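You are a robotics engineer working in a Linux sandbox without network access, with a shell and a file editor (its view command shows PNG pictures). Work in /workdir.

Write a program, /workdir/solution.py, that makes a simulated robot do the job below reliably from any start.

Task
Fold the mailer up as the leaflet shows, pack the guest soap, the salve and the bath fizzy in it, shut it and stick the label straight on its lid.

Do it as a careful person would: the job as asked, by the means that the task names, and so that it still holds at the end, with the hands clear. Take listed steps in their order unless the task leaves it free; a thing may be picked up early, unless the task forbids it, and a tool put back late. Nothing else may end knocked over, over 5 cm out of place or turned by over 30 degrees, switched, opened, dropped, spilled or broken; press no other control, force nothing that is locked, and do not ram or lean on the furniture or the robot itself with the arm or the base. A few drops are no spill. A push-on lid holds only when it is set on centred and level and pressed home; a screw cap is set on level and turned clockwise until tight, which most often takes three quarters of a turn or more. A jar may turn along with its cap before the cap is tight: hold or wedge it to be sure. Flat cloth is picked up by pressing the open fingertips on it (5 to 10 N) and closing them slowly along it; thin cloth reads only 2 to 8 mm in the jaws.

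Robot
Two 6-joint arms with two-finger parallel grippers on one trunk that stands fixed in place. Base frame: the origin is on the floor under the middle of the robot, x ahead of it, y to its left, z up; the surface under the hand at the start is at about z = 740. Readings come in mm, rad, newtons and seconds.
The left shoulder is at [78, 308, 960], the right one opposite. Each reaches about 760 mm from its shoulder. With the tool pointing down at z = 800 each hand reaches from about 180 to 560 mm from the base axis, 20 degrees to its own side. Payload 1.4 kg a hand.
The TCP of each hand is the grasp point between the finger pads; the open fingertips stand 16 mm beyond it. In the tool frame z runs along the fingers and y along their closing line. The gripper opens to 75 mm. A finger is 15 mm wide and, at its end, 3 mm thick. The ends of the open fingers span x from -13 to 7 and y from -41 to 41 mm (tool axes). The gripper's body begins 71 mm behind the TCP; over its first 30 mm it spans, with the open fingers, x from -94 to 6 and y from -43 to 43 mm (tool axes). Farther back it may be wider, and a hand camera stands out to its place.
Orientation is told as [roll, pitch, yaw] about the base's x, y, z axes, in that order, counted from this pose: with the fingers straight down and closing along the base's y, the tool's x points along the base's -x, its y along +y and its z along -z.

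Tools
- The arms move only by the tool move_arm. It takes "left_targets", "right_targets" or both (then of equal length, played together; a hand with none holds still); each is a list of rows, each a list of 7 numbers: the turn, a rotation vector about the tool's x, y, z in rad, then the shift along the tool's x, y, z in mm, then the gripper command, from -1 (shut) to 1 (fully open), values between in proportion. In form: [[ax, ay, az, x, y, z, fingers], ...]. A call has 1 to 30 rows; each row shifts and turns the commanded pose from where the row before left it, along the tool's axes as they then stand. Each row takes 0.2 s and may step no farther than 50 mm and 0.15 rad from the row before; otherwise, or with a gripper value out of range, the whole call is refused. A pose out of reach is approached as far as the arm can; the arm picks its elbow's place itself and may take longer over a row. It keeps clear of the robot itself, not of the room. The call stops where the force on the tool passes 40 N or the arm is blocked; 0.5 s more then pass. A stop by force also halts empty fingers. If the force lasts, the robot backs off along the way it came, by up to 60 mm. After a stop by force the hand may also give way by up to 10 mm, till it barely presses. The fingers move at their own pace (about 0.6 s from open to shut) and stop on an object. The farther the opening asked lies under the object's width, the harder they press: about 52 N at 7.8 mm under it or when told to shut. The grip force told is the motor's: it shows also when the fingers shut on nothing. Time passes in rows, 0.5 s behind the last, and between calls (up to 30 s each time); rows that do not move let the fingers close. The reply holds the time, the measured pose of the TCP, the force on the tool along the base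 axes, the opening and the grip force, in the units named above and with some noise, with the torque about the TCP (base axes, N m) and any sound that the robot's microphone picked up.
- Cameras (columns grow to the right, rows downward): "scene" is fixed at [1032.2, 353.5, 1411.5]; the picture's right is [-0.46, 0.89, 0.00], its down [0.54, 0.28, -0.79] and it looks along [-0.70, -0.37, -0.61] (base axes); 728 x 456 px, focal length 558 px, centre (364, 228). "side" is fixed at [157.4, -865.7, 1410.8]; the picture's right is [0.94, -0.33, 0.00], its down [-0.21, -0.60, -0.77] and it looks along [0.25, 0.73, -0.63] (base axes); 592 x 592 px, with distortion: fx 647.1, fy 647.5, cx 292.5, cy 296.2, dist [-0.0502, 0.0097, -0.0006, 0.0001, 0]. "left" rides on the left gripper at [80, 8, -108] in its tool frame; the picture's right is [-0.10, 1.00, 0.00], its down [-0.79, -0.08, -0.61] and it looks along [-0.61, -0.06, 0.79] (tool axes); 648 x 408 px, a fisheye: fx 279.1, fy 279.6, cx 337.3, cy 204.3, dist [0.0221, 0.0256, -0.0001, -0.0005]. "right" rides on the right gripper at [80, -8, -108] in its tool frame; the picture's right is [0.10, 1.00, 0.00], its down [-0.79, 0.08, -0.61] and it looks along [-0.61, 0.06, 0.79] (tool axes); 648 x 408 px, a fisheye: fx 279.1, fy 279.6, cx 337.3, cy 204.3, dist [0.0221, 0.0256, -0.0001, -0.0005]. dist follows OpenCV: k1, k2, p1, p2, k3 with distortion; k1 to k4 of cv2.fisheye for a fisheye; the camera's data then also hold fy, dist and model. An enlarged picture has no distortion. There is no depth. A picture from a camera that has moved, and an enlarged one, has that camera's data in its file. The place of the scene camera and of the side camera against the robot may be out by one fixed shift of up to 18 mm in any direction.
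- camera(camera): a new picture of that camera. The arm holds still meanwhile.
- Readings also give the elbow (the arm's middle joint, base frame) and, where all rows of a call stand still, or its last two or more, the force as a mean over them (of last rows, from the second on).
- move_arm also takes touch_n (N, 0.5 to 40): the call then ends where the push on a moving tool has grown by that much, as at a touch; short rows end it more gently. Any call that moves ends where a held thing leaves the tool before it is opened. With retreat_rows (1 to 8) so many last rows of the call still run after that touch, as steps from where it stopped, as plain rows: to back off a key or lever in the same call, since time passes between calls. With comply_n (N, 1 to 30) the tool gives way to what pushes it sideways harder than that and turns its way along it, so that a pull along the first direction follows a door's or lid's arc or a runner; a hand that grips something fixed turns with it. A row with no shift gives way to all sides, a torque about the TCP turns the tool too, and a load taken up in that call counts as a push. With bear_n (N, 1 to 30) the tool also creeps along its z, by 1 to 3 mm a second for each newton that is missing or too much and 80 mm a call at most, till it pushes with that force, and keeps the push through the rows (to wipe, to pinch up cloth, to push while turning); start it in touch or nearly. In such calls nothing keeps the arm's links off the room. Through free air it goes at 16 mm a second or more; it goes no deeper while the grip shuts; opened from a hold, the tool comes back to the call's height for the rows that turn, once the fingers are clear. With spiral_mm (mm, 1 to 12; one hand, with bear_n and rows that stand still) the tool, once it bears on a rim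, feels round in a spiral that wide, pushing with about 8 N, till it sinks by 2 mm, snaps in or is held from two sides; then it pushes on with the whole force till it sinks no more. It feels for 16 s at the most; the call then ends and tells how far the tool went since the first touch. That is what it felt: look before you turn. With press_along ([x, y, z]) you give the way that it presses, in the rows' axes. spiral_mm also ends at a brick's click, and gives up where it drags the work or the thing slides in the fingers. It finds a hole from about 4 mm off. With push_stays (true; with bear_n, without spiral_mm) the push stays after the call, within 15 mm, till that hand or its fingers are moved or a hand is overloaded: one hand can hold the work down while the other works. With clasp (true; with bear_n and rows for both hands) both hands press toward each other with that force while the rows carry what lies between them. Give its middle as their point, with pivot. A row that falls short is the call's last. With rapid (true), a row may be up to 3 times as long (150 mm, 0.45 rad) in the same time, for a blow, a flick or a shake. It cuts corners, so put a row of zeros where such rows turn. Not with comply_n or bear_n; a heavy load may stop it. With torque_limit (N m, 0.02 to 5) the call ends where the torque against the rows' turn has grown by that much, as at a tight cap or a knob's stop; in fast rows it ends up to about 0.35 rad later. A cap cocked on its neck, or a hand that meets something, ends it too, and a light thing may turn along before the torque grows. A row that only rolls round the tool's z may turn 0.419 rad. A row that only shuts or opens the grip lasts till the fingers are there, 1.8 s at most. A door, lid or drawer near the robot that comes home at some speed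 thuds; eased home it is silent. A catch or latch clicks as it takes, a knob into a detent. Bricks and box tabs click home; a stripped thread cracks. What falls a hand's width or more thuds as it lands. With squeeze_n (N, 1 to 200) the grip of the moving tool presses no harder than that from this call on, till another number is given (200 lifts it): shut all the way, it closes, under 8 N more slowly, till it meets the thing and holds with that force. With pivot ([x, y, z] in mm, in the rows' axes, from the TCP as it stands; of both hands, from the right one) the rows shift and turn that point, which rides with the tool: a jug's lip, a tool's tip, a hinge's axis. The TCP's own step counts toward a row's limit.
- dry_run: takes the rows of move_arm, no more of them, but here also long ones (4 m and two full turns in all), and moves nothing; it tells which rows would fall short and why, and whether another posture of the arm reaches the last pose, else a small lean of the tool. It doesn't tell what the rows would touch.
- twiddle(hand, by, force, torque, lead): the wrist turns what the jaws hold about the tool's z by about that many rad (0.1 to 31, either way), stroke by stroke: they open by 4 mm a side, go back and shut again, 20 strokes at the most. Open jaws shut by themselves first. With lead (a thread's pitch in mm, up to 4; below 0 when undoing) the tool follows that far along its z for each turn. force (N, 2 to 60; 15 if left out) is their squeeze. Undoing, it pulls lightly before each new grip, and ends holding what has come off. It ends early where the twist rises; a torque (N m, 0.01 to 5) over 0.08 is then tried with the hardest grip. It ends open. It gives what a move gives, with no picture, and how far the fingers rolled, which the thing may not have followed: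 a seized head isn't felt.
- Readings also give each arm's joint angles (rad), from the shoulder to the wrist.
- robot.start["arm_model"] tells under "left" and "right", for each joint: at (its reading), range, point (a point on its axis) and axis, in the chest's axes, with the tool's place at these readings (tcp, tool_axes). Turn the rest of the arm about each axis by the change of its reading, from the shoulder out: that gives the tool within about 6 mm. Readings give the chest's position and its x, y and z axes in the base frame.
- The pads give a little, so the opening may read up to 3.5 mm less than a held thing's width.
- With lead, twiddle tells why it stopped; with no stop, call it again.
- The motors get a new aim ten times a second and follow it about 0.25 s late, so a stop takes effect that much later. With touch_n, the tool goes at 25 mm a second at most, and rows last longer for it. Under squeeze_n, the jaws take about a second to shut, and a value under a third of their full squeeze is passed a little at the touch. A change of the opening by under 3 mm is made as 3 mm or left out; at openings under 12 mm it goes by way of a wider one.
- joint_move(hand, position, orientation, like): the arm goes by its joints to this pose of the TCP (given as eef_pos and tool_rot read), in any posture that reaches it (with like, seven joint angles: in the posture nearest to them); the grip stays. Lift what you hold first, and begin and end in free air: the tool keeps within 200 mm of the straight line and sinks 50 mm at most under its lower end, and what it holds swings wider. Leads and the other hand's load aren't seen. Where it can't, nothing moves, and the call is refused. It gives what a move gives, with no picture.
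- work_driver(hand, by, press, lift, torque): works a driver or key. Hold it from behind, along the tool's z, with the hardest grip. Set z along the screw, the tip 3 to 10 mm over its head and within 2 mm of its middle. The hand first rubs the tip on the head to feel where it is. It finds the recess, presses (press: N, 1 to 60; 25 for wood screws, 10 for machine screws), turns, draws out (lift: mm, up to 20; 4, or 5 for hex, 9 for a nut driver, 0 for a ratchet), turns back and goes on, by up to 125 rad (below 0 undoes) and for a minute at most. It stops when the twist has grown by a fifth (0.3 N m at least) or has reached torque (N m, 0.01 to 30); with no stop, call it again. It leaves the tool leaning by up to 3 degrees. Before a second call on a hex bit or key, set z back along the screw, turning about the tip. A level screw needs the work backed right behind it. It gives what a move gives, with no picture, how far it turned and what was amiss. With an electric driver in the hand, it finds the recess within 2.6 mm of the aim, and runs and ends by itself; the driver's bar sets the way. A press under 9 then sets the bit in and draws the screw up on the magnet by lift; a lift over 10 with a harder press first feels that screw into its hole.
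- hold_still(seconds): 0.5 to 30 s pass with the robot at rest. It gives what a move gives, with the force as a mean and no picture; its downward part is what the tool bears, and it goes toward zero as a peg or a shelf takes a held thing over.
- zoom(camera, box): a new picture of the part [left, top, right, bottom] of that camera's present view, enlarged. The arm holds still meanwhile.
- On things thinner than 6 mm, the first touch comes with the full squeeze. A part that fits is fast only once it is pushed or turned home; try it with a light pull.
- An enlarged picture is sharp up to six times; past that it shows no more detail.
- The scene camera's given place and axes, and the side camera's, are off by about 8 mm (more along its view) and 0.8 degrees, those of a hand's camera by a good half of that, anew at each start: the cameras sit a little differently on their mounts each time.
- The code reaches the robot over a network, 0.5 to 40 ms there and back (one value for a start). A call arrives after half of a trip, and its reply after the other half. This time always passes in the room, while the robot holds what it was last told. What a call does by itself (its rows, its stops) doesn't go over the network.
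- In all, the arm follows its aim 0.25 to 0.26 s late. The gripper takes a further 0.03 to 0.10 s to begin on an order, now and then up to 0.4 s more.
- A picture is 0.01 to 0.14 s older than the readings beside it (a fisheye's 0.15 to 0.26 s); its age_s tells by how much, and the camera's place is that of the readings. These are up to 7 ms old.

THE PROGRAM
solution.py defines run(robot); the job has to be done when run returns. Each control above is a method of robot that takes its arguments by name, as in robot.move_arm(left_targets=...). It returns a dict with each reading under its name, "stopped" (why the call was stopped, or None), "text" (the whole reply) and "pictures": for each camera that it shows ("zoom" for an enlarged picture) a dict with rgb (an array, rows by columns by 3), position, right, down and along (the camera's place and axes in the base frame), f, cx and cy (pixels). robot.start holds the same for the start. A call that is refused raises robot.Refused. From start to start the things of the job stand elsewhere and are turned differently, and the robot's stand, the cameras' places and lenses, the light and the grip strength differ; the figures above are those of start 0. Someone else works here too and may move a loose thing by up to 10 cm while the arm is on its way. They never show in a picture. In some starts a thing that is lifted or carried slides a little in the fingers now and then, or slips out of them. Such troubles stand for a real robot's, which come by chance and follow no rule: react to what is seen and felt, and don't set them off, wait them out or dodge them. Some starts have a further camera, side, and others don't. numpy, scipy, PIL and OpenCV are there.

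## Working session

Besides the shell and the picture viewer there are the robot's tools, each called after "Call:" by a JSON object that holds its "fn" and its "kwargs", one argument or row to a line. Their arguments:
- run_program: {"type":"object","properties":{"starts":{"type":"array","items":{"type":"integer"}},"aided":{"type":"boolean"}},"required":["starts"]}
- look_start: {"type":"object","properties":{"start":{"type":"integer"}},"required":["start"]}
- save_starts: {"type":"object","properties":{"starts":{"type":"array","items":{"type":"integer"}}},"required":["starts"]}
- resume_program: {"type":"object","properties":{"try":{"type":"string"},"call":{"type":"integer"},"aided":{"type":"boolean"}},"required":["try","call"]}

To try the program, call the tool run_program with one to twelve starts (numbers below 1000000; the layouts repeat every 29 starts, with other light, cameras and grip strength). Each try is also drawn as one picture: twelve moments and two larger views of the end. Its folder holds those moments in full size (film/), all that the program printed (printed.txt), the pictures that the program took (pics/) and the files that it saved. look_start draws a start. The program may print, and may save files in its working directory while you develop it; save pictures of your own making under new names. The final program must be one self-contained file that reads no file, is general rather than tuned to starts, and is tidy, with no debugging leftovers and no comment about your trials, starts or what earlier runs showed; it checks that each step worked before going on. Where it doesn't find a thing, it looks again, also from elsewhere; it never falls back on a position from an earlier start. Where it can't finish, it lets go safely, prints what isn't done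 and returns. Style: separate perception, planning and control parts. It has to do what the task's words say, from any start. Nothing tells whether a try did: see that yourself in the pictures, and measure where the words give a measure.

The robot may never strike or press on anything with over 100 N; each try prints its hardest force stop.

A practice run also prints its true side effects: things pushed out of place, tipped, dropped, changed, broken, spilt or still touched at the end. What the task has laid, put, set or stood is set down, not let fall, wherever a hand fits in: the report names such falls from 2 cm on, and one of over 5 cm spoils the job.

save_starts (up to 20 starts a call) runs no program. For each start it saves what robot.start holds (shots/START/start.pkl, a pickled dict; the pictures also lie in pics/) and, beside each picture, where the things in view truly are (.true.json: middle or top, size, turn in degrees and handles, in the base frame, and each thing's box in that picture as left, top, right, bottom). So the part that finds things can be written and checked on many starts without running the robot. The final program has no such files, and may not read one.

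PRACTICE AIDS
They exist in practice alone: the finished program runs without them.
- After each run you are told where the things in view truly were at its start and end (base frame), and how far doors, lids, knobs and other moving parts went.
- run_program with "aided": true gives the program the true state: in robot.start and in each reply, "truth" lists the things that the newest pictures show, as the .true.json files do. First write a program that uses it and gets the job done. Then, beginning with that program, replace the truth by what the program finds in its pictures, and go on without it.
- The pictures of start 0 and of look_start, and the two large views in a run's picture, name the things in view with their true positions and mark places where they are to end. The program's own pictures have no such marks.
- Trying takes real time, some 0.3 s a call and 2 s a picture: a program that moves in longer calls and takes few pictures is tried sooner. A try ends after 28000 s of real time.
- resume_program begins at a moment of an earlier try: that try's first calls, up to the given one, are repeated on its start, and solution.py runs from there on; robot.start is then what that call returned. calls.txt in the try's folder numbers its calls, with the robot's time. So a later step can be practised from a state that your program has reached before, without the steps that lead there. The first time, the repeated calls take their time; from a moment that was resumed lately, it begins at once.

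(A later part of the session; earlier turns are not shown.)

```bash
cd /workdir && cat src/48_places.py src/50_control.py src/55_worker.py exp/dev.py exp/all.py
```

```text
def make_stages():
    """For each stage of the work: the mailer's shape, how much table it needs before its middle, and key waypoints."""
    def ends(*strokes):
        return [step for stroke in strokes for step in stroke[:2] + stroke[:1:-2]]

    walls = {"front": 87, "back": 87} | {f"{hand} {wall} ear": 90 for hand in HANDS for wall in ("front", "back")}
    sides = [walls | {f"{hand} {part}": 90 for hand in hands for part in ("outer", "top", "inner")}
             for hands in (["right"], HANDS)]
    wing = scoop_wing() + ends(raise_wing(), leave_wing(), roll_wing(), pressing_side(0))
    flap = ends(*fold_ear("lid", 89, 160), clamp_tuck())
    return {
        "flat": ({}, 35, {"left": pin_down((30, 172), -45, (24, -24)),
                          "right": ends(brace_flap(), scoop_flap(), swing_lid((0, 55, 6), (82, 36, 6)))}),
        "walls": ({"back": 40}, 75, {"left": catch_front_wall() + [anchor_front_wall(104)],
                                     "right": ends(swing_lid((56, 32, 50), (108, -7, 50)), leave_flap((84, 0, 50)))}),
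        "ears": ({"front": 87, "back": 50}, 75,
                 {"left": ends(*fold_ear("front", 87, 115), *fold_ear("back", 87, 115), take_ears()),
                  "right": ends(*fold_ear("front", 87, 142), *fold_ear("back", 52, 142), stand_back_wall(52))}),
        "right side": (walls, 65, {"left": take_ears(), "right": wing}),
        "left side": (sides[0], 65, {"left": wing, "right": [holding_side()]}),
        "packing": (sides[1], 65, {"left": [setting_down(*spot).but((0, 0, up)) for up in (0, 80)
                                            for spot in ((0, 33), (52, 10), (-52, 24))] + pressing_side(0),
                                   "right": [holding_side()]}),
        "lid": (sides[1], 75, {"left": flap + [steadying_lid().but(back=55)],
                               "right": flap + [holding_tuck(0, 80, 35)] + ends(roll_tuck()) + lower_lid()[2:6]}),
    }


STAGES = make_stages()


def room_for(room, stage, box):
    """The room (mm) that the mailer and the arms have at each key moment of a stage."""
    angles, footing, strokes = STAGES[stage]
    return np.array([1.5 * room.clearance(apply(box, mailer_points(angles))).min(),
                     2 * (box[0, 3] - room.table_edge - footing) + 20,
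                     *(room.margin(hand, box @ step.pose, step.opening)
                       for hand, stroke in strokes.items() for step in for_hand(hand, stroke))])


def plan_place(room, box, stage, *later):
    """The place near the present one that suits a stage of the work, and if it can, later ones."""
    def want(stage, place):
        return np.linalg.norm(np.maximum(26 - room_for(room, stage, on_table(*place)), 0), 4)

    def cost(place, later=later):
        return (want(stage, place) ** 2 + sum(min(want(name, place), 30) for name in later) + (place[2] + 90) ** 2 / 10
                + np.linalg.norm(place - place_of(box)) / 6 + np.linalg.norm(place[:2] - (360, -40)) / 10)

    start = min((np.array([x, y, -90]) for x in range(260, 501, 40) for y in range(-200, 51, 25)),
                key=lambda place: cost(place, ()))
    simplex = np.vstack([start, start + np.diag([20, 20, 4])])
    return on_table(*minimize(cost, start, method="Nelder-Mead",
                              options={"initial_simplex": simplex, "xatol": 2, "fatol": 2, "maxfev": 90}).x)


def step_towards(room, box, goal):
    """Where one drag can take the flat blank on its way to a goal, without pushing anything."""
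    def merit(change):
        gap = min(room.clearance(apply(on_table(*start + share * change), points)).min() for share in (0.5, 1))
        return 10 * min(gap, 12) - np.linalg.norm((change - way) * (1, 1, 3))

    start, points = place_of(box), mailer_points({})
    way = place_of(goal) - start
    way *= min(1, 75 / (np.hypot(*way[:2]) + 1.3 * abs(way[2])))
    return on_table(*start + climb(merit, way, (8, 8, 3), 1))


# ======================================================================================
# Control
# ======================================================================================

def read_tip(reply, hand):
    """A hand's fingertip pose as its motors tell it."""
    roll, pitch, yaw = reply[f"{hand}_tool_rot"]
    axes = (rotation((0, 0, yaw)) @ rotation((0, pitch, 0)) @ rotation((roll, 0, 0))
            @ np.diag([-1.0, 1.0, -1.0]))
    return pose(reply[f"{hand}_eef_pos"], axes) @ pose(TIP_FROM_TCP)


class Rig:
    """Moves the hands to true poses and takes pictures whose cameras stand at true poses."""

    ROW_SECONDS, ROWS_PER_CALL = 0.2, 30

    def __init__(self, robot):
        self.robot = robot
        self.readings = {k: v for k, v in robot.start.items() if k != "pictures"}
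        self.lenses = {name: View(picture) for name, picture in robot.start["pictures"].items()}
        self.fixed = {name: np.eye(4) for name in self.lenses if name not in HANDS}
        self.gains = {name: white_balance(view) for name, view in self.lenses.items()}
        self.clicks = 0
        self.command = {hand: self.read(hand) for hand in HANDS}
        self.opening = {hand: FULL_GAP for hand in HANDS}
        self.models = {hand: ArmModel(hand, inverse(self.read(hand)) @ self.lenses[hand].pose)
                       for hand in HANDS}

    def read(self, hand):
        return read_tip(self.readings, hand)

    def tip(self, hand):
        return self.models[hand].true_pose(self.read(hand))

    def aim(self, hand):
        return self.models[hand].true_pose(self.command[hand])

    def gap(self, hand):
        return self.readings[f"{hand}_finger_gap"]

    def force(self, hand):
        return np.array(self.readings[f"{hand}_contact_force"])

    def note(self, reply):
        self.readings.update({k: v for k, v in reply.items() if k != "pictures"})
        self.clicks += sum(line.count("click") for line in reply["text"].splitlines() if line.startswith("heard"))
        return reply["stopped"]

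    def camera_pose(self, camera):
        if camera in HANDS:
            return self.models[camera].camera_on(self.tip(camera))
        return self.fixed[camera] @ self.lenses[camera].pose

    def look(self, camera, points=None):
        """A new picture; with points, an enlarged one that just holds them."""
        lens = self.lenses[camera]
        told = self.read(camera) @ self.models[camera].mount if camera in HANDS else lens.pose
        true = self.camera_pose(camera)
        if points is None:
            view = View(self.robot.camera(camera=camera)["pictures"][camera])
        else:
            pixels = lens.pixels(apply(lens.pose @ inverse(true), points))
            low = np.clip(pixels.min(0), 0, lens.size - 24)
            high = np.clip(pixels.max(0), low + 24, lens.size)
            box = [int(v) for v in (*low, *high)]
            view = View(self.robot.zoom(camera=camera, box=box)["pictures"]["zoom"])
        view.pose = true @ inverse(told) @ view.pose
        view.rgb = (view.rgb * self.gains[camera]).astype(np.float32)
        return view

    def wait(self, seconds=0.5):
        self.note(self.robot.hold_still(seconds=seconds))

    def move(self, paths, speed=150.0, **options):
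        """Play a list of (true pose, opening) for one hand or both."""
        aims = subdivide({hand: [(self.aim(hand), self.opening[hand])] + path for hand, path in paths.items()},
                         speed * self.ROW_SECONDS, 0.13)
        aims = {hand: [(within_reach(hand, self.models[hand].read_pose(tip)), opening) for tip, opening in rows]
                for hand, rows in aims.items()}
        while any(aims.values()):
            aims = subdivide({hand: [(self.command[hand], self.opening[hand])] + rows for hand, rows in aims.items()},
                             46, 0.145)
            done = self.play({hand: rows[:self.ROWS_PER_CALL] for hand, rows in aims.items()}, **options)
            aims = {hand: rows[done:] for hand, rows in aims.items()}

    def play(self, aims, **options):
        """One call of move_arm through these (read pose, opening) rows; returns how many it got through."""
        targets = {}
        for hand, rows in aims.items():
            tcps = [tip @ pose(-TIP_FROM_TCP) for tip, _ in [(self.command[hand], None)] + rows]
            steps = [inverse(a) @ b for a, b in zip(tcps, tcps[1:])]
            targets[f"{hand}_targets"] = [
                [*rotation_vector(step[:3, :3]).tolist(), *step[:3, 3].tolist(),
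                 float(np.clip(2 * opening / FULL_GAP - 1, -1, 1))]
                for step, (_, opening) in zip(steps, rows)]
        stopped = self.note(self.robot.move_arm(**targets, **options))
        cut_short = [int(row) for row in re.findall(r"\brow (\d+)", self.readings["text"])]
        done = max(cut_short, default=len(rows))
        for hand, rows in aims.items():
            aim, self.opening[hand] = rows[done - 1]
            self.command[hand] = self.read(hand) if stopped or f"{hand} hand out of reach" in self.readings["text"] else aim
            if not stopped and separation(aim, self.command[hand])[0] > 20:
                stopped = "out of reach"
        if stopped and "left the tool" not in stopped:
            raise Failure(f"an arm was held up ({stopped})")
        return done


def subdivide(paths, *longest):
    """Rows that lead along paths of (pose, opening) in step, none longer than these mm and rad."""
    rows = {hand: [] for hand in paths}
    for index in range(1, max(map(len, paths.values()))):
        legs = {hand: (path + index * path[-1:])[index - 1:index + 1] for hand, path in paths.items()}
        spans = np.array([separation(start[0], end[0]) for start, end in legs.values()])
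        count = max(1, int(np.ceil((spans / longest).max())))
        for hand, ((start, was), (end, opening)) in legs.items():
            rows[hand] += [(blend(start, end, share), was + share * (opening - was))
                           for share in np.arange(1, count + 1) / count]
    return rows


def attempts(trouble, count=3):
    """The tries for a step; it has failed unless the loop over them is left early."""
    yield from range(count)
    raise Failure(trouble)


def require(condition, trouble):
    if not condition:
        raise Failure(trouble)


class Worker:
    """Plays strokes on the mailer, and keeps track of where it lies and how far it is folded."""

    def __init__(self, robot):
        self.rig = Rig(robot)
        self.room = Room()
        self.box = on_table(0, 0, 0)
        self.angles = {}
        self.last = {}

    def look(self, camera):
        self.rig.wait()
        return self.rig.look(camera)

    def mailer_views(self):
        self.rig.wait()
        points = apply(self.box, 1.25 * mailer_points(self.angles))
        return {camera: self.rig.look(camera, None if camera in HANDS else points) for camera in self.rig.lenses}

    def observe(self, *creases):
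        raise NotImplementedError

    def rebase(self, box):
        """The box is found to be here; what the hands were last told stays the same in the room."""
        change = inverse(box) @ self.box
        for hand, step in self.last.items():
            self.last[hand] = for_hand(hand, placed(change, for_hand(hand, [step])))[0]
        self.box = box

    def obstacles(self, hand):
        other = OTHER[hand]
        return np.vstack([other_arm_balls(other, self.rig.tip(other), self.rig.gap(other)),
                          mailer_balls(self.box, self.angles)])

    def travel(self, goals, opening=0.0, speed=230, **options):
        routes = {hand: self.room.route(hand, self.rig.aim(hand), goal, max(opening, self.rig.gap(hand)),
                                        self.obstacles(hand)) for hand, goal in goals.items()}
        self.rig.move({hand: [(tip, opening) for tip in route] for hand, route in routes.items()}, speed, **options)

    def rest(self, *hands):
        self.travel({hand: rest_pose(hand) for hand in hands or HANDS})

    def path(self, hand, stroke):
        return [(pushing(hand, self.box @ step.pose, self.box[:3, :3] @ step.force), step.opening)
                for step in for_hand(hand, stroke)]

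    def here(self, hand):
        """The waypoint at which a hand is aimed now."""
        step = Waypoint((0, 0, 0), 0, opening=self.rig.opening[hand])
        return for_hand(hand, [step.but(pose=inverse(self.box) @ self.rig.aim(hand))])[0]

    def go_both(self, strokes, speed=50, **options):
        self.last.update({hand: stroke[-1] for hand, stroke in strokes.items()})
        return self.rig.move({hand: self.path(hand, stroke) for hand, stroke in strokes.items()}, speed, **options)

    def go(self, hand, stroke, speed=50, **options):
        return self.go_both({hand: stroke}, speed, **options)

    def approach(self, hand, step):
        self.travel({hand: self.path(hand, [step])[0][0]}, step.opening, squeeze_n=200)

    def do(self, hand, stroke, speed=50, **options):
        """Travel to a stroke's start, look at the mailer from there, and play the stroke."""
        self.approach(hand, stroke[0])
        self.observe(hand)
        return self.go(hand, stroke, speed, **options)

    def withdraw(self, hand, *shifts):
        self.go(hand, [self.last[hand].but(shift, force=np.zeros(3)) for shift in shifts], 120)

    def let_go(self, hand, opening=45, back=90):
        apart = self.here(hand).but((0, 0, 4), opening=opening)
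        self.go(hand, [apart] * 3 + [apart.but(back=back)], 100)

    def holds(self, hand, thickness=CARD, tolerance=2.0):
        self.rig.wait()
        return abs(self.rig.gap(hand) - thickness) < tolerance

    @contextlib.contextmanager
    def pinned(self, hand, spots, stroke, *folds, against=(0, 0)):
        """This hand holds the mailer down, out of the way of the other's stroke and of these folds."""
        other = OTHER[hand]
        obstacles = np.vstack([mailer_balls(self.box, self.angles | fold) for fold in ({}, *folds)]
                              + [other_arm_balls(other, self.box @ step.pose, step.opening)
                                 for step in for_hand(other, stroke)])
        pin = plan_pin(self.room, hand, self.box, spots, obstacles[obstacles[:, 2] > TABLE_Z + 5], against)
        self.approach(hand, pin[0])
        self.go(hand, pin, 80)
        yield
        self.withdraw(hand, (0, 0, 6), (0, 0, 70))

    def better_place(self, *stages):
        """Where the mailer has more room for the first of these stages; None if it does well where it is."""
        present = room_for(self.room, stages[0], self.box).min()
        if present < 20:
            goal = plan_place(self.room, self.box, *stages)
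            if room_for(self.room, stages[0], goal).min() > present + 3:
                return goal
        return None

    def carry(self, hand, goal, lift=5):
        """The hand that holds the mailer takes it to this place, if one is given."""
        if goal is not None:
            held = self.last[hand]
            lifted = held.but((0, 0, lift), force=np.zeros(3))
            self.go(hand, [lifted])
            self.box = goal
            self.go(hand, [lifted, held])




import pickle, base64, zlib, io, sys, time, traceback
np.set_printoptions(suppress=True, linewidth=170, precision=1)
SHORT={'front wall':'front','back wall':'back','lid':'lid'}
def tname(n):
    n=n.replace('mailer ','')
    return SHORT.get(n,n.replace('wall top','top').replace(' wall','').replace('lid wing','flap').replace('lid ','').replace('tuck flap','tuck'))
def abbr(n): return ''.join(w[0] for w in n.split()) if ' ' in n else n
def say(*a):
    with open('log.txt','a') as f: f.write(" ".join(str(x) for x in a).replace("np.float64","")+'\n')
def fmt(v,d=0): return ','.join(f'{x:.{d}f}' for x in v)
class Counter:
    def __init__(s,robot,n=0): s._r=robot; s.n=n; s.start=robot.start; s.Refused=robot.Refused; s.truth=robot.start.get('truth',[])
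    def __getattr__(s,k):
        f=getattr(s._r,k)
        def g(**kw):
            r=f(**kw); s.n+=1
            if 'truth' in r: s.truth=r['truth']
            extra=[l for l in r['text'].split('\n') if not l.startswith(('left_','right_','clock','chest','left joints','right joints','taken','stops so far','hardest press')) and 'times;' not in l]
            if extra and k in('move_arm','hold_still'): say('   !![%d]'%s.n,' | '.join(extra)[:200])
            return r
        return g
def tangles(job): return {tname(t['name']):t['now'] for t in job.rig.robot.truth if 'now' in t}
def tbox(job):
    for t in job.rig.robot.truth:
        if t['name']=='mailer': return np.array([*t['centre'],t['yaw'],t['tilt']])
def where():
    f=sys._getframe(2); out=[]
    while f and len(out)<2:
        if f.f_code.co_name in Job.__dict__ or f.f_code.co_name in('carry','pinned','let_go'): out.append(f.f_code.co_name)
        f=f.f_back
    return out[0] if out else ''
def status(job,tag,hands=HANDS):
    r=job.rig; b=tbox(job); G=job.__dict__.get('gauge'); A=tangles(job); old=job.__dict__.setdefault('told',{})
    ch={k:v for k,v in A.items() if abs(v-old.get(k,0))>1.5}; old.update(ch)
    say(f'#{r.robot.n} t{r.readings["clock"]:.0f} {tag}',*[f"{h[0].upper()}({fmt(apply(inverse(job.box),r.tip(h)[:3,3]))}) F({fmt(r.force(h)@job.box[:3,:3])}) g{r.gap(h)}" for h in hands],'|',' '.join(f'{abbr(k)}={v:.0f}' for k,v in ch.items()),
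        '' if b is None or G is None else f'| off {fmt(place_of(inverse(job.box)@G@on_table(b[0],b[1],b[3])))} z{b[2]-741:.0f} tilt{b[4]:.0f}')
NP=[0]
def peek(job,tag,at=(0,20,60),rad=190,cams=None):
    ims=[]
    for c in cams or job.rig.fixed:
        v=_look(job.rig,c,None if c in HANDS else apply(job.box,np.array(at)+rad*np.r_[np.eye(3),-np.eye(3)]*[1,1,.6]))
        ims.append(cv2.resize(v.rgb,(int(v.size[0]*400/v.size[1]),400),interpolation=cv2.INTER_AREA))
    NP[0]+=1; cv2.imwrite(f'p{NP[0]:02d}_{tag}.png',np.clip(np.hstack(ims)[:,:,::-1],0,255).astype(np.uint8))
class Pk(pickle.Pickler):
    def persistent_id(s,o): return o.__name__ if isinstance(o,type) and globals().get(o.__name__) is o else None
class Up(pickle.Unpickler):
    def persistent_load(s,n): return globals()[n]
def checkpoint(job,name):
    job.rig.wait(); r=job.rig; rb=r.robot; r.robot=None
    for v in r.lenses.values(): v.rgb=None; v.__dict__.pop('colours',None)
    f=io.BytesIO(); Pk(f).dump(job); r.robot=rb
    pickle.dump(dict(n=rb.n,blob=f.getvalue(),name=name),open(f'ck_{name}.pkl','wb')); say('=====',name,'call',rb.n)
JOB=[None]
def begin(robot):
    if not STATE: job,name=Job(Counter(robot)),'survey'
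    else:
        st=pickle.loads(zlib.decompress(base64.b64decode(STATE))); name=st['name']
        job=Up(io.BytesIO(st['blob'])).load(); job.rig.robot=Counter(robot,st['n'])
    JOB[0]=job; job.next=name; return job
def est(job,h):
    rig=job.rig; q=joint_angles(h,rig.read(h)); t,P,D=arm_chain(q); tau=(joint_angles(h,rig.command[h])-q)*JOINT_STIFFNESS
    W=1/(np.radians([.2,.25,.2,.35,.25,.4])*JOINT_STIFFNESS)
    return ((np.linalg.lstsq(np.cross(D,t[:3,3]-P)/1000*W[:,None],tau*W,rcond=None)[0]*(1,SIDE[h],1))@job.box[:3,:3]).round()
_look=Rig.look; OBS=[0,None]
def look(rig,c,points=None):
    v=_look(rig,c,points); job=JOB[0]; d=dict(v.__dict__); d['rgb']=None
    d.update(cam=c,tag=where(),obs=OBS[1],n=rig.robot.n,gain=rig.gains[c],truth=rig.robot.truth,tips={h:(rig.tip(h),rig.gap(h)) for h in HANDS},box=job.box,angles=dict(job.angles),gauge=job.__dict__.get('gauge'))
    d['rgb']=cv2.imencode('.jpg',np.clip(np.round(v.rgb/rig.gains[c]),0,255).astype(np.uint8),[cv2.IMWRITE_JPEG_QUALITY,96,cv2.IMWRITE_JPEG_SAMPLING_FACTOR,cv2.IMWRITE_JPEG_SAMPLING_FACTOR_444])[1]
    with open('views.pkl','ab') as f: pickle.dump(d,f)
    v.truth=rig.robot.truth; return v
Rig.look=look
_go=Worker.go_both
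def go_both(job,strokes,speed=50,**o):
    r=_go(job,strokes,speed,**o); status(job,where(),list(strokes)); return r
Worker.go_both=go_both
_wait=Rig.wait
def wait(rig,seconds=0.5):
    _wait(rig,seconds)
    if seconds>2: status(JOB[0],'held')
Rig.wait=wait
ABORT=True; TRUE=True
def true_state(job,views):
    T={t['name']:t for v in views for t in v.truth}; m=T.get('mailer')
    if m is None: return None,{}
    P={tname(n):t for n,t in T.items() if 'now' in t}; A={n:t['now'] for n,t in P.items()}|{'pitch':m['tilt']}; B=on_table(*m['centre'][:2],m['yaw'])
    for w in('front','back'):
        ears=[n for n in P if n.endswith(w+' ear') or w=='back' and 'flap' in n]
        if w not in P and ears:
            def err(a):
                fr=panel_frames(job.angles|A|{w:a}); return sum(np.linalg.norm(apply(B@fr[n],[*(PANELS[n].outline.min(0)+PANELS[n].outline.max(0))/2,1.5])-P[n]['centre'])**2 for n in ears)
            A[w]=float(min(np.arange(0,140),key=err))
    return job.gauge@B,A
_observe=Worker.observe; _views=Worker.mailer_views; SEEN=[None]
def mailer_views(job,*a): SEEN[0]=_views(job,*a); return SEEN[0]
Worker.mailer_views=mailer_views
def observe(job,hand=None,*names):
    OBS[1]=(job.rig.robot.n,hand,names); was=job.box; t=time.process_time()
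    if TRUE: job.mailer_views()
    else: _observe(job,hand,*names)
    OBS[1]=None; B,A=true_state(job,SEEN[0].values())
    if TRUE: job.rebase(B); job.angles.update({k:v for k,v in A.items() if k in names})
    say(f'#{job.rig.robot.n}   observe',where(),hand,fmt(place_of(job.box)),'moved',fmt(place_of(inverse(was)@job.box)),' '.join(f'{abbr(n)}={job.angles.get(n,0):.0f}'+(f'({A[n]:.0f})' if n in A and not TRUE else '') for n in names),
        '' if TRUE or B is None else 'err '+fmt(place_of(inverse(B)@job.box),1),f'{time.process_time()-t:.1f}s')
Worker.observe=observe
def spy(name,show):
    f=globals()[name]
    def g(*a,**k):
        t=time.process_time(); r=f(*a,**k); say('   ',name,show(r,*a),f'{time.process_time()-t:.1f}s'); return r
    globals()[name]=g
spy('plan_place',lambda r,room,box,stage,*l:f'{stage} {fmt(place_of(box))} ({room_for(room,stage,box).min():.0f}) -> {fmt(place_of(r))} ({room_for(room,stage,r).min():.0f})')
spy('plan_heave',lambda r,*a:[fmt(x) for x in r]); spy('plan_second_heave',lambda r,*a:r); spy('plan_label',lambda r,*a:r); spy('calibrate',lambda r,m,s,*a:(len(s),fmt(place_of(r[0])),round(r[1],2)))
spy('find_goods',lambda r,*a:{k:fmt(place_of(v)) for k,v in r.items()}); spy('find_label',lambda r,*a:{k:fmt(place_of(v)) for k,v in r.items()}); spy('find_leaflet',lambda r,*a:fmt(place_of(r)))
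def steps(job,until=None):
    names=[s.__name__ for p in STEPS.values() for s in p]
    try:
        for n in names[names.index(job.next):]:
            if n!=job.next: checkpoint(job,n)
            if n==until: break
            getattr(job,n)()
            if n=='survey' and tbox(job) is not None: b=tbox(job); job.gauge=job.box@inverse(on_table(b[0],b[1],b[3]))
        else: checkpoint(job,'end')
        say('FINISHED')
    except Failure as e: say('FAILED',n,e); status(job,'at'); peek(job,'fail',cams=list(job.rig.lenses))
    except Exception: say('FAILED',n,traceback.format_exc())
def close(job,tag,cam,at,rad=15):
    v=_look(job.rig,cam,np.array(at)+rad*np.r_[np.eye(3),-np.eye(3)]); NP[0]+=1; cv2.imwrite(f'p{NP[0]:02d}_{tag}.png',np.clip(v.rgb[:,:,::-1],0,255).astype(np.uint8))
def run(robot): steps(begin(robot))
```

```bash
cd /workdir && cat src/60_job.py
```

```text
# ======================================================================================
# The job
# ======================================================================================

class Job(Worker):
    """The steps of the job."""

    def __init__(self, robot):
        super().__init__(robot)
        self.goods = {}
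        self.label = self.leaflet = None

    def survey(self):
        """Find the flat blank, and calibrate the arms and the cameras on it."""
        rig = self.rig
        self.rest()
        for _ in attempts("the flat mailer can't be measured"):
            before = {camera: self.look(camera) for camera in rig.lenses}
            self.box, shots = find_blank(before.values()), []
            for hand in HANDS:
                for goal in survey_poses(hand, self.box):
                    self.travel({hand: goal})
                    shots.append((hand, self.look(hand), rig.read(hand)))
                self.rest(hand)
            sightings = [(hand, read, locate_camera(view, self.box)) for hand, view, read in shots]
            sightings = [sighting for sighting in sightings if sighting[2] is not None]
            if len(sightings) > 0.7 * len(shots) and same_blank(before["scene"], self.look("scene")):
                break
        rays = {hand: fingertip_ray([view for name, view, _ in shots if name == hand], rig.models[hand].mount)
                for hand in HANDS}
        self.box, self.error = calibrate(rig.models, sightings, rays, self.box)
        for camera in rig.fixed:
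            view = rig.look(camera, apply(self.box, 1.2 * mailer_points({})))
            seen = locate_camera(view, self.box)
            if seen is not None:
                rig.fixed[camera] = self.box @ seen @ inverse(view.pose)
        for hand, view, read in shots:
            view.pose = rig.models[hand].camera_on(rig.models[hand].true_pose(read))
        self.leaflet = find_leaflet([view for _, view, _ in shots], self.box)
        self.room.table_edge = apply(self.box, mailer_points({}))[:, 0].min() - 10

    def search(self, hand, find, names):
        """The frames of these things, as a hand's camera sees them from above."""
        spots = [(x, -SIDE[hand] * y, TABLE_Z) for y in (300, 150) for x in (450, 300, 600)]
        found = find([self.look(camera) for camera in (hand, *self.rig.fixed)])
        for spot in spots:
            for point in [np.mean([frame[:3, 3] for frame in found.values()], 0)] * bool(found) + [np.array(spot)]:
                self.travel({hand: viewing_pose(self.room, hand, point, self.obstacles(hand))})
                found = find([self.look(hand)])
                if all(name in found for name in names):
                    return found
        raise Failure("can't find the " + " and the ".join(name for name in names if name not in found))

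    def explore(self):
        self.goods = self.search("left", find_goods, GOODS)
        self.label = self.search("right", find_label, ["label"])["label"]
        self.room.furnish(self.label, self.goods, self.leaflet)

    def place_blank(self):
        """Drag the flat blank to where the arms can work on it."""
        goal = plan_place(self.room, self.box, "flat", "walls")
        wanted = min(22, room_for(self.room, "flat", goal).min())
        self.observe()
        for attempt in attempts("the flat mailer can't be brought within reach", 9):
            turn = abs(place_of(inverse(goal) @ self.box)[2])
            if room_for(self.room, "flat", self.box).min() > wanted - 1.5 * attempt and turn < 5 + attempt:
                break
            strokes = plan_drag(self.room, self.box, step_towards(self.room, self.box, goal))
            self.travel({hand: self.path(hand, stroke)[0][0] for hand, stroke in strokes.items()})
            for part, speed in ((slice(1, 2), 100), (slice(2, -2), 30), (slice(-2, None), 120)):
                self.go_both({hand: stroke[part] for hand, stroke in strokes.items()}, speed)
            self.observe()
        self.rest()

    def take_flap(self, hold):
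        """The flat flap is bent up by friction, till a finger fits under it."""
        lift, lower = lift_flap()
        scoop = scoop_flap() + [holding_flap(*hold, 14), holding_flap(*hold)]
        for _ in attempts("the lid's flap doesn't come up", 5):
            with self.pinned("left", [(x, 172) for x in (30, 50, 70)], lift + scoop, against=(-1, 0)):
                self.do("right", brace_flap())
                self.go("right", lift, 30)
                self.rig.wait(3)
                self.go("right", lower + scoop)
            if self.holds("right", 4, 3):
                break
            self.let_go("right", FORK, 50)

    def raise_walls(self):
        """The back wall is bent up by the lid's flap; leant back, it lifts the front wall into the other hand."""
        goal = self.better_place("walls", "ears")
        flat, bent, slack, leant = plan_heave(self.room, "right", self.box, self.box if goal is None else goal)
        heave = swing_lid(flat, bent)
        self.take_flap(flat)
        with self.pinned("left", [(10, -20)], heave, {"back": bent[0]}):
            self.go("right", heave)
            self.rig.wait(SETTING_TIME)
            self.go("right", swing_lid(bent, slack, effort=0), 80)
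        self.angles |= {"back": slack[0], "right flap": slack[1]}
        self.rest("left")
        self.carry("right", goal, 0)
        catch = catch_front_wall()
        self.approach("left", catch[0])
        self.go("right", [holding_flap(*leant).but((0, 0, 10))])
        self.angles |= {"pitch": 14, "back": leant[0] + 14, "right flap": leant[1]}
        self.observe("left", "pitch", "back")
        self.angles |= {"pitch": 0, "back": slack[0]}
        self.go("left", catch[:3])
        self.go_both({"left": catch[3:] + [anchor_front_wall(62)], "right": [holding_flap(*slack).but((0, 6, 0))]})
        require(self.holds("left", 5, 4), "the front wall was missed")

    def set_walls(self):
        """Each hand in turn bends its wall past square, while the other one holds the mailer down."""
        start, bent, slack = plan_second_heave(self.room, "right", self.box)
        self.go("right", [self.last["right"].but(opening=14), holding_flap(*start, 14)] + 2 * [holding_flap(*start)])
        self.go("right", swing_lid(start, bent))
        self.rig.wait(SETTING_TIME)
        self.go("right", swing_lid(bent, slack, effort=0) + leave_flap(slack), 80)
        self.go("left", [anchor_front_wall(104)])
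        self.rig.wait(SETTING_TIME)
        self.go("left", [anchor_front_wall(62)])
        self.leave_front_wall()
        self.angles |= {"back": 58, "front": 56, "right flap": 6}
        self.observe("left", "front", "back")
        require(min(self.angles["front"], self.angles["back"]) > 42, "the front and back walls don't stay up")

    def take_front_wall(self):
        wall = self.angles["front"]
        around = holding_front(max(wall, 68), opening=36)
        around = around.but(holding_front(wall).pose[:3, 3] - around.pose[:3, 3])
        self.do("left", [around.but((0, -4, 0), back=45), around.but((0, -4, 0)), around.but(opening=0.0)])
        require(self.holds("left"), "the front wall was missed")
        self.go("left", [holding_front(100).but((0, 0, 5))])
        self.carry("left", self.better_place("ears", "right side", "left side"), 0)
        self.go("left", [holding_front(90).but(force=2 * DOWN)])
        self.angles["front"] = 88

    def leave_front_wall(self):
        held = self.last["left"].but(force=np.zeros(3))
        self.go("left", [held] + [held.but((0, -4, 0), back, opening=44) for back in (0, 40)], 80)

    def fold_ears(self, hand, degrees):
        for wall in ("front", "back"):
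            self.approach(hand, fold_ear(wall, self.angles[wall], degrees)[0][0])
            self.observe(hand, wall)
            push, leave = fold_ear(wall, self.angles[wall], degrees)
            self.go(hand, push)
            self.rig.wait(SETTING_TIME)
            self.go(hand, leave, 80)
            self.angles[f"{hand} {wall} ear"] = sprung_back(degrees)

    def fold_right_ears(self):
        self.take_front_wall()
        self.fold_ears("right", OVERFOLD)
        self.observe("right", "back", "right front ear", "right back ear")
        stroke = stand_back_wall(self.angles["back"])
        self.approach("right", stroke[0])
        self.go("right", stroke[:2])
        self.go("right", stroke[2:], 30)
        self.leave_front_wall()
        self.angles["back"] = 87

    def fold_left_ears(self):
        self.fold_ears("left", 132)
        self.do("left", take_ears())
        require(self.holds("left"), "the left ears were missed")
        self.withdraw("right", (0, 0, 5), (30, 0, 50))
        self.angles |= {"left front ear": 90, "left back ear": 90}

    def raise_side(self, hand):
        """The holding hand tips the box, so that this hand can take the wing's end and bend the wing up."""
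        holder, scoop = OTHER[hand], scoop_wing()
        self.approach(hand, scoop[0])
        self.observe(hand, "front", "back")
        require(min(self.angles["front"], self.angles["back"]) > 78, "the front and back walls aren't upright")
        level = self.here(holder)
        self.go(holder, placed(turn_about((98, 0, 0), (0, 1, 0), 9), [level]))
        self.go(hand, scoop[1:3])
        self.go_both({hand: scoop[3:], holder: [level]})
        require(self.holds(hand), f"the {hand} wing was missed")
        self.go(hand, raise_wing())
        self.rig.wait(SETTING_TIME)
        self.go(hand, leave_wing(), 80)
        self.angles |= {f"{hand} outer": 53, f"{hand} top": 6, f"{hand} inner": 8}

    def roll_side(self, hand):
        self.do(hand, roll_wing())
        for step in squeeze_wing():
            self.go(hand, [step], 20)
        require(self.holds(hand, DOUBLE_WALL, 3), f"the {hand} inner wall doesn't roll in")
        self.angles |= {f"{hand} {part}": 90 for part in ("outer", "top", "inner", "front ear", "back ear")}

    def seat_side(self, hand):
        for newtons in (0, 8, 16, 24):
            self.go(hand, [holding_side(newtons)], 20, squeeze_n=12)

    def latch_side(self, hand):
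        self.let_go(hand)
        self.do(hand, pressing_side(0)[:2])
        self.go(hand, pressing_side(26)[2:], 20)
        self.rig.wait(1)
        self.withdraw(hand, (0, 0, 5), (0, 0, 40))
        self.rest(hand)

    def fold_right_side(self):
        self.carry("left", self.better_place("right side", "left side"))
        self.raise_side("right")
        self.roll_side("right")
        self.go("right", [self.last["right"].but(opening=3)])
        self.let_go("left")

    def fold_left_side(self):
        self.carry("right", self.better_place("left side", "packing"))
        self.raise_side("left")
        self.roll_side("left")
        for hand in HANDS:
            self.seat_side(hand)
            self.latch_side(hand)

    def move_box(self, *stages):
        goal = self.better_place(*stages)
        if goal is not None:
            self.do("right", take_side())
            require(self.holds("right", DOUBLE_WALL, 3), "the box's side was missed")
            self.carry("right", goal)
            self.let_go("right", 30)
            self.rest("right")
            self.observe()

    def pick(self, name, pitches):
        """Take a good from where it lies; returns the pitch with which to set it down, or None."""
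        rig, obstacles = self.rig, self.obstacles("left")
        tip, pitch = plan_pick(self.room, "left", name, self.goods, pitches, obstacles)
        self.travel({"left": pose((0, 0, 55)) @ tip}, 70)
        seen = fit_thing([self.look("left")], name, self.goods[name])
        if seen is None or separation(seen, self.goods[name])[0] > 15:
            return None
        tip = seen @ inverse(self.goods[name]) @ tip
        rig.move({"left": [(pose((0, 0, up)) @ tip, 70) for up in (35, 0)]}, 60)
        rig.move({"left": [(tip, 0.0)]}, squeeze_n=10)
        rig.move({"left": [(pose((0, 0, up)) @ tip, 0.0) for up in (0, 0, 85)]}, 80)
        return pitch if self.holds("left", 47, 5) else None

    def set_down(self, x, pitch):
        low = setting_down(x, pitch)
        self.travel({"left": self.path("left", [low.but((0, 0, 80))])[0][0]}, speed=120)
        self.observe("left")
        self.go("left", [low.but((0, 0, up)) for up in (70, 0)])
        placed_well = self.holds("left", 47, 5)
        self.go("left", [low.but((0, 0, up), opening=58) for up in (0, 0, 0, 85)], 70)
        return placed_well

    def pack_good(self, name, x, pitches):
        for _ in attempts(f"the {name} isn't packed", 4):
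            pitch = self.pick(name, pitches)
            if pitch is not None and self.set_down(x, pitch):
                break
            self.goods = self.search("left", find_goods, self.goods)
        del self.goods[name], self.room.blocks[name]

    def pack(self):
        self.move_box("packing", "lid")
        for name, (x, pitches) in zip(GOODS, BERTHS):
            self.pack_good(name, x, pitches)
        self.rest("left")

    def fold_flap(self, hand):
        self.do(OTHER[hand], clamp_tuck())
        require(self.holds(OTHER[hand]), "the tuck was missed")
        push, leave = fold_ear("lid", 89, 160)
        self.do(hand, push)
        self.rig.wait(SETTING_TIME)
        self.go(hand, leave, 80)
        self.angles[f"{hand} flap"] = 95
        self.observe(hand, f"{hand} flap")
        require(self.angles[f"{hand} flap"] > 87, f"the {hand} flap doesn't stay folded")

    def fold_flaps(self):
        self.move_box("lid")
        self.fold_flap("right")
        self.go("left", [clamp_tuck()[index] for index in (1, 1, 0)], 100)
        self.rest("left")
        self.fold_flap("left")

    def fold_tuck(self):
        around = steadying_lid(30)
        self.do("left", [around.but(back=55), around, steadying_lid()])
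        require(self.holds("left"), "the left flap was missed")
        self.go("right", [self.last["right"].but(opening=14, force=np.zeros(3)), holding_tuck(0, 0, 35, opening=14)]
                + 2 * [holding_tuck(0, 0, 35)])
        self.go("right", [holding_tuck(0, tuck, 35) for tuck in np.linspace(0, 80, 5)])
        self.rig.wait(3)
        slack = holding_tuck(0, 44, 35)
        self.go("right", [slack, slack.but(opening=36), slack.but(back=55, opening=36)])
        self.angles["tuck"] = 44
        self.approach("right", roll_tuck()[0])
        self.go("right", roll_tuck())
        apart = steadying_lid(20)
        self.go("left", [apart, apart, apart.but(back=55)], 120)
        self.rest("left")

    def shut_lid(self):
        self.go("right", lower_lid())
        self.rig.wait(3)
        self.withdraw("right", (0, 0, 10), (0, 0, 90))
        self.angles |= {"lid": 90, "tuck": 90}
        self.rest("right")
        self.observe(None, "lid")
        require(self.angles["lid"] > 86, "the lid doesn't stay shut")

    def stick_label(self):
        for _ in attempts("the lid is out of reach for the label", 5):
            space, take, lay = plan_label(self.room, self.label, self.box)
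            turned = {hand: plan_label(self.room, self.label, moved(self.box, 0, 10, 15 * SIDE[hand]))[0] for hand in HANDS}
            hand = max(turned, key=turned.get)
            if space > min(16, turned[hand] - 2):
                break
            self.do(hand, nudge())
            self.rest(hand)
            self.observe()
        self.label = self.search("right", find_label, ["label"])["label"]
        stroke = placed(inverse(self.box) @ self.label, take_label(take))
        self.approach("right", stroke[0])
        self.go("right", stroke)
        stroke = placed(LABEL_SPOT, lay_label(lay))
        self.approach("right", stroke[0].but((0, 0, 30)))
        self.go("right", stroke[:2])
        self.go("right", stroke[2:], 30)
        self.approach("left", dab(30)[0].but((0, 0, 30)))
        self.go("left", dab(30)[:2])
        apart = stroke[-1].but(opening=12)
        self.go("right", [apart, apart, apart.but((0, -40, 0))], 20)
        self.withdraw("right", (0, -5, 40))
        self.rest("right")
        self.go("left", dab(30)[2:] + dab(13) + dab(-9) + dab(-31))
        self.withdraw("left", (0, 0, 40))
        self.rest("left")


STEPS = {
    "fold the mailer up": (Job.survey, Job.explore, Job.place_blank, Job.raise_walls, Job.set_walls,
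                           Job.fold_right_ears, Job.fold_left_ears, Job.fold_right_side, Job.fold_left_side),
    "pack the goods": (Job.pack,),
    "shut the lid": (Job.fold_flaps, Job.fold_tuck, Job.shut_lid),
    "stick the label on": (Job.stick_label,),
}


def run(robot):
    job, undone = Job(robot), list(STEPS)
    try:
        for part, steps in STEPS.items():
            for step in steps:
                step(job)
            undone.remove(part)
        print("Done.")
    except (Failure, robot.Refused) as trouble:
        print(f"Stopped because {trouble}. Not done: {', '.join(undone)}.")
        for hand in HANDS:
            job.let_go(hand)
```

```bash
cd /workdir && cat exp/f3.py && ls runs | tail -8 && cat runs/081_start7/log.txt | tail -30 && tail -20 runs/081_start7/calls.txt | cut -c1-300; cat vw.py; cat last.sh s.sh lg.sh
```

```text
def run(robot):
    job=self=begin(robot); rig=job.rig
    space, take, lay = plan_label(self.room, self.label, self.box)
    self.label = self.search("right", find_label, ["label"])["label"]
    st0=take_label(take); stroke = placed(inverse(self.box) @ self.label, st0)
    self.approach("right", stroke[0])
    for i,w in enumerate(stroke):
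        job.go('right',[w]); rig.wait(); say(i,st0[i].pose[:3,3],apply(inverse(self.label),rig.tip('right')[:3,3]),np.degrees(joint_angles('right',rig.read('right'))).round())
        if i in(0,1,2,4): rig.look('right'); close(job,f's{i}','right',apply(self.label,(0,-30,0)),45); close(job,f's{i}','scene',apply(self.label,(0,-30,0)),50)
077_start3
077_start7
078_start7
079_start0
079_start3
079_start7
080_start7
081_start7
    plan_label ((18.73621651898699), (24, -30, 0), (30, -30, 0)) 0.1s
    find_label {'label': '584,-473,-64'} 0.2s
    find_label {'label': '588,-476,-65'} 0.1s
#499 t730  R(509,136,95) F(0,0,3) g28.0 |  | off 0,0,0 z0 tilt0
0 [ -7.5 -64.    7.5] [ -4.5 -61.3  20.3] [ -23.   40.  139.  -75.   76. -105.]
#504 t732  R(496,163,90) F(-1,-3,3) g28.0 |  | off 0,0,0 z0 tilt0
1 [ -7.5 -34.   -0.5] [ -4.6 -31.5  14.9] [ -20.   43.  134.  -73.   79. -105.]
#509 t734  R(495,165,94) F(1,2,-6) g0.0 |  | off 0,0,0 z0 tilt0
2 [ -7.5 -32.    6.5] [ -4.9 -29.2  18.8] [ -20.   42.  134.  -71.   80. -104.]
#514 t736  R(495,165,94) F(1,1,-4) g0.0 |  | off 0,0,0 z0 tilt0
3 [ -7.5 -32.    6.5] [ -4.9 -29.2  18.8] [ -20.   42.  134.  -71.   80. -104.]
#516 t738  R(494,166,118) F(0,0,-3) g0.0 |  | off 0,0,0 z0 tilt0
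4 [ -7.5 -32.   31.5] [ -5.6 -28.   43.9] [ -19.   36.  134.  -66.   80. -104.]
#521 t741  R(496,159,169) F(1,5,-4) g0.0 |  | off 0,0,0 z0 tilt0
5 [ -7.5 -37.   81.5] [ -5.9 -34.7  94.3] [ -20.   25.  135.  -55.   79. -104.]
503 730.9 s zoom
504 732.2 s move_arm
505 733.2 s hold_still
506 733.2 s camera
507 733.3 s zoom
508 733.3 s zoom
509 734.1 s move_arm
510 735.1 s hold_still
511 735.1 s camera
512 735.1 s zoom
513 735.2 s zoom
514 735.9 s move_arm
515 736.9 s hold_still
516 738.1 s move_arm
517 739.1 s hold_still
518 739.1 s camera
519 739.1 s zoom
520 739.2 s zoom
521 741.0 s move_arm
522 742.0 s hold_still
import sys; sys.path.insert(0,'/workdir')
from lib import *
import lib,pickle,glob,time
np.set_printoptions(suppress=True, linewidth=170, precision=1)
def load(d,want=''):
    out=[]
    with open(d+'/views.pkl','rb') as f:
        while True:
            try: x=pickle.load(f)
            except EOFError: return out
            if want in x['tag']:
                v=View.__new__(View); v.__dict__.update(x); v.rgb=cv2.imdecode(x['rgb'],1).astype(np.float32); out.append(v)
def montage(ims,cols,w=480,name='/workdir/tmp/m.png'):
    ims=[cv2.resize(np.clip(i,0,255).astype(np.uint8),(w,int(i.shape[0]*w/i.shape[1])),interpolation=cv2.INTER_AREA) for i in ims]; h=max(i.shape[0] for i in ims)
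    ims=[np.pad(i,((0,h-i.shape[0]),(0,0),(0,0))) for i in ims]; ims+=[ims[0]*0]*(-len(ims)%cols)
    cv2.imwrite(name,np.vstack([np.hstack(ims[i:i+cols]) for i in range(0,len(ims),cols)])[:,:,::-1])
def tr(V,name):
    for v in V:
        for t in v.truth:
            if t['name']==name: return np.array([*t['centre'][:2],t['yaw']])
import io
class Up(pickle.Unpickler):
    def persistent_load(s,n): return getattr(lib,n)
def ck(path): return Up(io.BytesIO(pickle.load(open(path,'rb'))['blob'])).load()
L=pickle.load(open('/workdir/tmp/layouts.pkl','rb'))
def start_views(s):
    V={c:View(p) for c,p in pickle.load(open(f'/workdir/shots/{s}/start.pkl','rb'))['pictures'].items()}
    for v in V.values(): v.rgb=v.rgb*white_balance(v)
    return V
def true_room(s):
    l=L[s]; r=Room(); G={n:on_table(*p[:2],y)@pose((0,0,5)) for n,(p,y) in l['goods'].items()}
    r.furnish(l['label']@pose((0,0,75)),G,l['leaflet']); r.table_edge=apply(l['box'],mailer_points({}))[:,0].min()-10; r.goods=G; return r
#!/bin/bash
# last.sh [cols] [width]: print log of the newest run, montage of its peeks in tmp/m.png
cd /workdir; D=$(ls -d runs/* | tail -1); echo $D $(date +%H:%M); cat $D/log.txt | cut -c1-230; tail -5 $D/printed.txt | cut -c1-200
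rm -f tmp/m.png; ls $D/p[0-9]*.png >/dev/null 2>&1 && python3 mont.py tmp/m.png ${1:-2} ${2:-800} $D/p[0-9]*.png
#!/bin/bash
# s.sh [n lines] [run]: summary of the newest run's starts
cd /workdir; R=${2:-$(ls runs | tail -1 | cut -d_ -f1)}; date +%H:%M
for D in runs/${R}_*; do echo "--- $D"; grep -a '!!' $D/log.txt | grep -av 'heard: click\|left the tool' | cut -c1-170 | head -5; tail -${1:-4} $D/log.txt | cut -c1-200; done
#!/bin/bash
# lg.sh run start [from] [to]
A=1; [ -n "$3" ] && A="/= $3/"
sed -n "$A,/= ${4:-zzz}/p" /workdir/runs/$1_start$2/log.txt | grep -av 'pinned\|moved -\?[01],-\?[01],-\?0   ' | sed 's/-0\b\([^.]\)/0\1/g; s/| off -\?[01],-\?[01],0 z[01] tilt0//; s/ z[01] tilt0//; s/ 0\.[0-9]s$//; s/|  |/|/; s/ t[0-9]\+ / /; s/the commanded pose is now.*//; s/|\s*$//' | cut -c1-150
```

```bash
cd /workdir && grep -ah '!!' runs/*/log.txt | grep -av 'heard: click$' | sed 's/^ *!!\[[0-9]*\] *//' | cut -c1-330 | awk '{k=$0; gsub(/[0-9.-]+/,"N",k); if(!(k in s)){s[k]=1; print}}' | head -30; grep -a '!!' runs/079_start7/log.txt
```

```text
  !! margin right -0.4 [0.91, 0.45, 2.44, -0.26, 2.35, 2.46]
left hand out of reach, approached as far as the arm can: row 7 (row 7: the arm would meet the robot's body; short by 9.0 mm and 0.0 rad)
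right hand out of reach, approached as far as the arm can: row 6 (row 6: the arm would meet the robot's body; short by 4.0 mm and 0.0 rad)
stopped in row 9 (right hand): the force on the tool passed its limit at 48 N (the readings are from after the stop); the commanded pose is now the measured one
stopped in row 1 (right hand): the held thing left the tool; the commanded pose is now the measured one
stopped in row 1 (left hand): the held thing left the tool; the commanded pose is now the measured one
heard: click, click
   !![279] stopped in row 1 (right hand): the held thing left the tool; the commanded pose is now the measured one
   !![307] stopped in row 1 (left hand): the held thing left the tool; the commanded pose is now the measured one
   !![308] stopped in row 2 (left hand): the held thing left the tool; the commanded pose is now the measured one
   !![323] heard: click, click
   !![329] heard: click, click
```

```bash
cd /workdir && cat > tmp/a1.py <<'E'
from vw import *
for n in ['fold_right_ears','fold_left_ears','fold_right_side','fold_left_side','pack','fold_flaps','fold_tuck','shut_lid','stick_label','end']:
    j=ck(f'/workdir/runs/079_start7/ck_{n}.pkl'); r=j.rig
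    print(n,[ (r.read(h)[:3,3]-r.command[h][:3,3], np.degrees(separation(r.read(h),r.command[h])[1]).round(1)) for h in HANDS])
print(r.readings['text'])
E
./py tmp/a1.py; cat py rep.py build.py
```

```text
fold_right_ears [(array([ 0.3, -1.5, -0.2]), np.float64(0.3)), (array([0.1, 1.9, 2.6]), np.float64(0.4))]
fold_left_ears [(array([1.4, 0.8, 0.8]), np.float64(0.5)), (array([ 2.2, 12.7, 22.2]), np.float64(6.4))]
fold_right_side [(array([-0.7,  3.1,  1.2]), np.float64(0.2)), (array([-0.6,  0.2, -0.4]), np.float64(0.3))]
fold_left_side [(array([ 0.1,  2. , -0.2]), np.float64(0.7)), (array([4.1, 1.5, 2.2]), np.float64(0.9))]
pack [(array([-0.9,  1.9,  0.4]), np.float64(0.8)), (array([ 1.8, -0.1,  3.9]), np.float64(1.3))]
fold_flaps [(array([-1. ,  0.2,  0.3]), np.float64(0.4)), (array([ 1.7, -0. ,  4. ]), np.float64(1.3))]
fold_tuck [(array([-0. ,  1.6, -1.2]), np.float64(0.5)), (array([4.4, 1.5, 6.8]), np.float64(1.2))]
shut_lid [(array([-0.2,  0.7, -0.4]), np.float64(0.4)), (array([-3.3, -1.4,  5.7]), np.float64(1.0))]
stick_label [(array([-0.2,  0.6, -0.4]), np.float64(0.4)), (array([2.9, 1.4, 4.1]), np.float64(1.7))]
end [(array([ 0.8, -0.5,  0.8]), np.float64(0.2)), (array([ 0.5, -0.6,  4.2]), np.float64(1.7))]
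clock: 771.4
left_eef_pos: [307.4, 312.5, 979.1]
left_tool_rot: [0.019, -0.038, -0.04]
left_contact_force: [4.3, -0.3, 1.3]
left_mean force: [4.18, -0.17, 1.4]
left_ft_torque: [-0.02, -0.04, 0.05]
left_finger_gap: 0.0
left_grip_force: 44.7
left_joint angles: [-0.028, 0.037, 0.0, 1.785, 1.279, 1.587, -0.068]
left_elbow: [90.2, 300.9, 1224.0]
right_eef_pos: [308.0, -308.7, 981.9]
right_tool_rot: [-0.04, -0.107, -0.06]
right_contact_force: [-1.7, 0.2, -1.7]
right_mean force: [-1.83, 0.06, -1.89]
right_ft_torque: [0.02, -0.01, -0.05]
right_finger_gap: 0.0
right_grip_force: 45.3
right_joint angles: [-0.012, -0.021, 0.0, 1.826, 1.232, 1.616, 0.045]
right_elbow: [74.9, -300.2, 1223.9]
chest position: [-0.1, -0.1, 959.9]
chest axes: [[1.0, 0.0, 0.0], [0.0, 1.0, 0.0], [0.0, 0.0, 1.0]]
#!/bin/bash
cd /workdir; cat src/*.py > lib.py; PYTHONPATH=$PYTHONPATH:/workdir:/workdir/tmp OMP_NUM_THREADS=1 python "$@"
def rep(f,*pairs):
    s=open(f).read()
    for a,b in zip(pairs[::2],pairs[1::2]):
        assert a in s,(f,a); s=s.replace(a,b)
    open(f,'w').write(s)
def cut(f,a,b,new):
    s=open(f).read(); i=s.index(a); j=s.index(b,i+1) if b else len(s); open(f,'w').write(s[:i]+new+s[j:])
import sys, glob, base64, zlib, pickle
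# build.py [experiment.py [checkpoint.pkl]]
src=''.join(open(f).read() for f in sorted(glob.glob('/workdir/src/*.py')))
open('/workdir/lib.py','w').write(src)
if len(sys.argv)>1:
    st=''
    if len(sys.argv)>2:
        raw=open(sys.argv[2],'rb').read(); st=base64.b64encode(zlib.compress(raw)).decode(); print('resume at call',pickle.loads(raw)['n'])
    src+=f'\nSTATE="{st}"\n'+open('/workdir/exp/dev.py').read()+open(sys.argv[1]).read()
else: src=src.rstrip()+'\n'
compile(src,'solution.py','exec'); open('/workdir/solution.py','w').write(src)
```

```bash
cd /workdir
cat > tmp/e.py <<'E'
from rep import *
rep('src/50_control.py','''    def move(self, paths''','''    def aim_anew(self, hand, read):
        """Rows are relative and a stop leaves it unknown to what, so the aim is then given outright."""
        axes = read[:3, :3] @ np.diag([-1.0, 1.0, -1.0])
        angles = [np.arctan2(axes[2, 1], axes[2, 2]), -np.arcsin(axes[2, 0]), np.arctan2(axes[1, 0], axes[0, 0])]
        self.note(self.robot.joint_move(hand=hand, position=apply(read, -TIP_FROM_TCP).tolist(),
                                        orientation=np.array(angles).tolist(), like=self.readings[f"{hand}_joint angles"]))
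        self.command[hand] = read

    def move(self, paths''')
E
./py tmp/e.py
cat > exp/f4.py <<'E'
def run(robot):
    job=self=begin(robot); rig=job.rig
    def d(): return (rig.read('right')[:3,3]-rig.command['right'][:3,3], np.degrees(separation(rig.read('right'),rig.command['right'])[1]).round(1),rig.readings['clock'])
    say(d()); rig.aim_anew('right',rig.command['right']); say(rig.readings['text']); say(d()); rig.wait(); say(d())
    space, take, lay = plan_label(self.room, self.label, self.box)
    self.label = self.search("right", find_label, ["label"])["label"]
    st0=take_label(take); stroke = placed(inverse(self.box) @ self.label, st0)
    self.approach("right", stroke[0])
    for i,w in enumerate(stroke):
        job.go('right',[w]); rig.wait(); say(i,st0[i].pose[:3,3],apply(inverse(self.label),rig.tip('right')[:3,3]),d())
        if i==0: rig.aim_anew('right',rig.command['right']); say(d()); v=rig.look('right'); say('relook',place_of(inverse(self.label)@fit_thing([v],'label',self.label)))
        if i in(1,2,4,5): rig.look('right'); close(job,f's{i}','right',apply(self.label,(0,-30,0)),45); close(job,f's{i}','scene',apply(self.label,(0,-30,20)),70)
E
python build.py exp/f4.py runs/079_start7/ck_stick_label.pkl
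```

```text
resume at call 487
```

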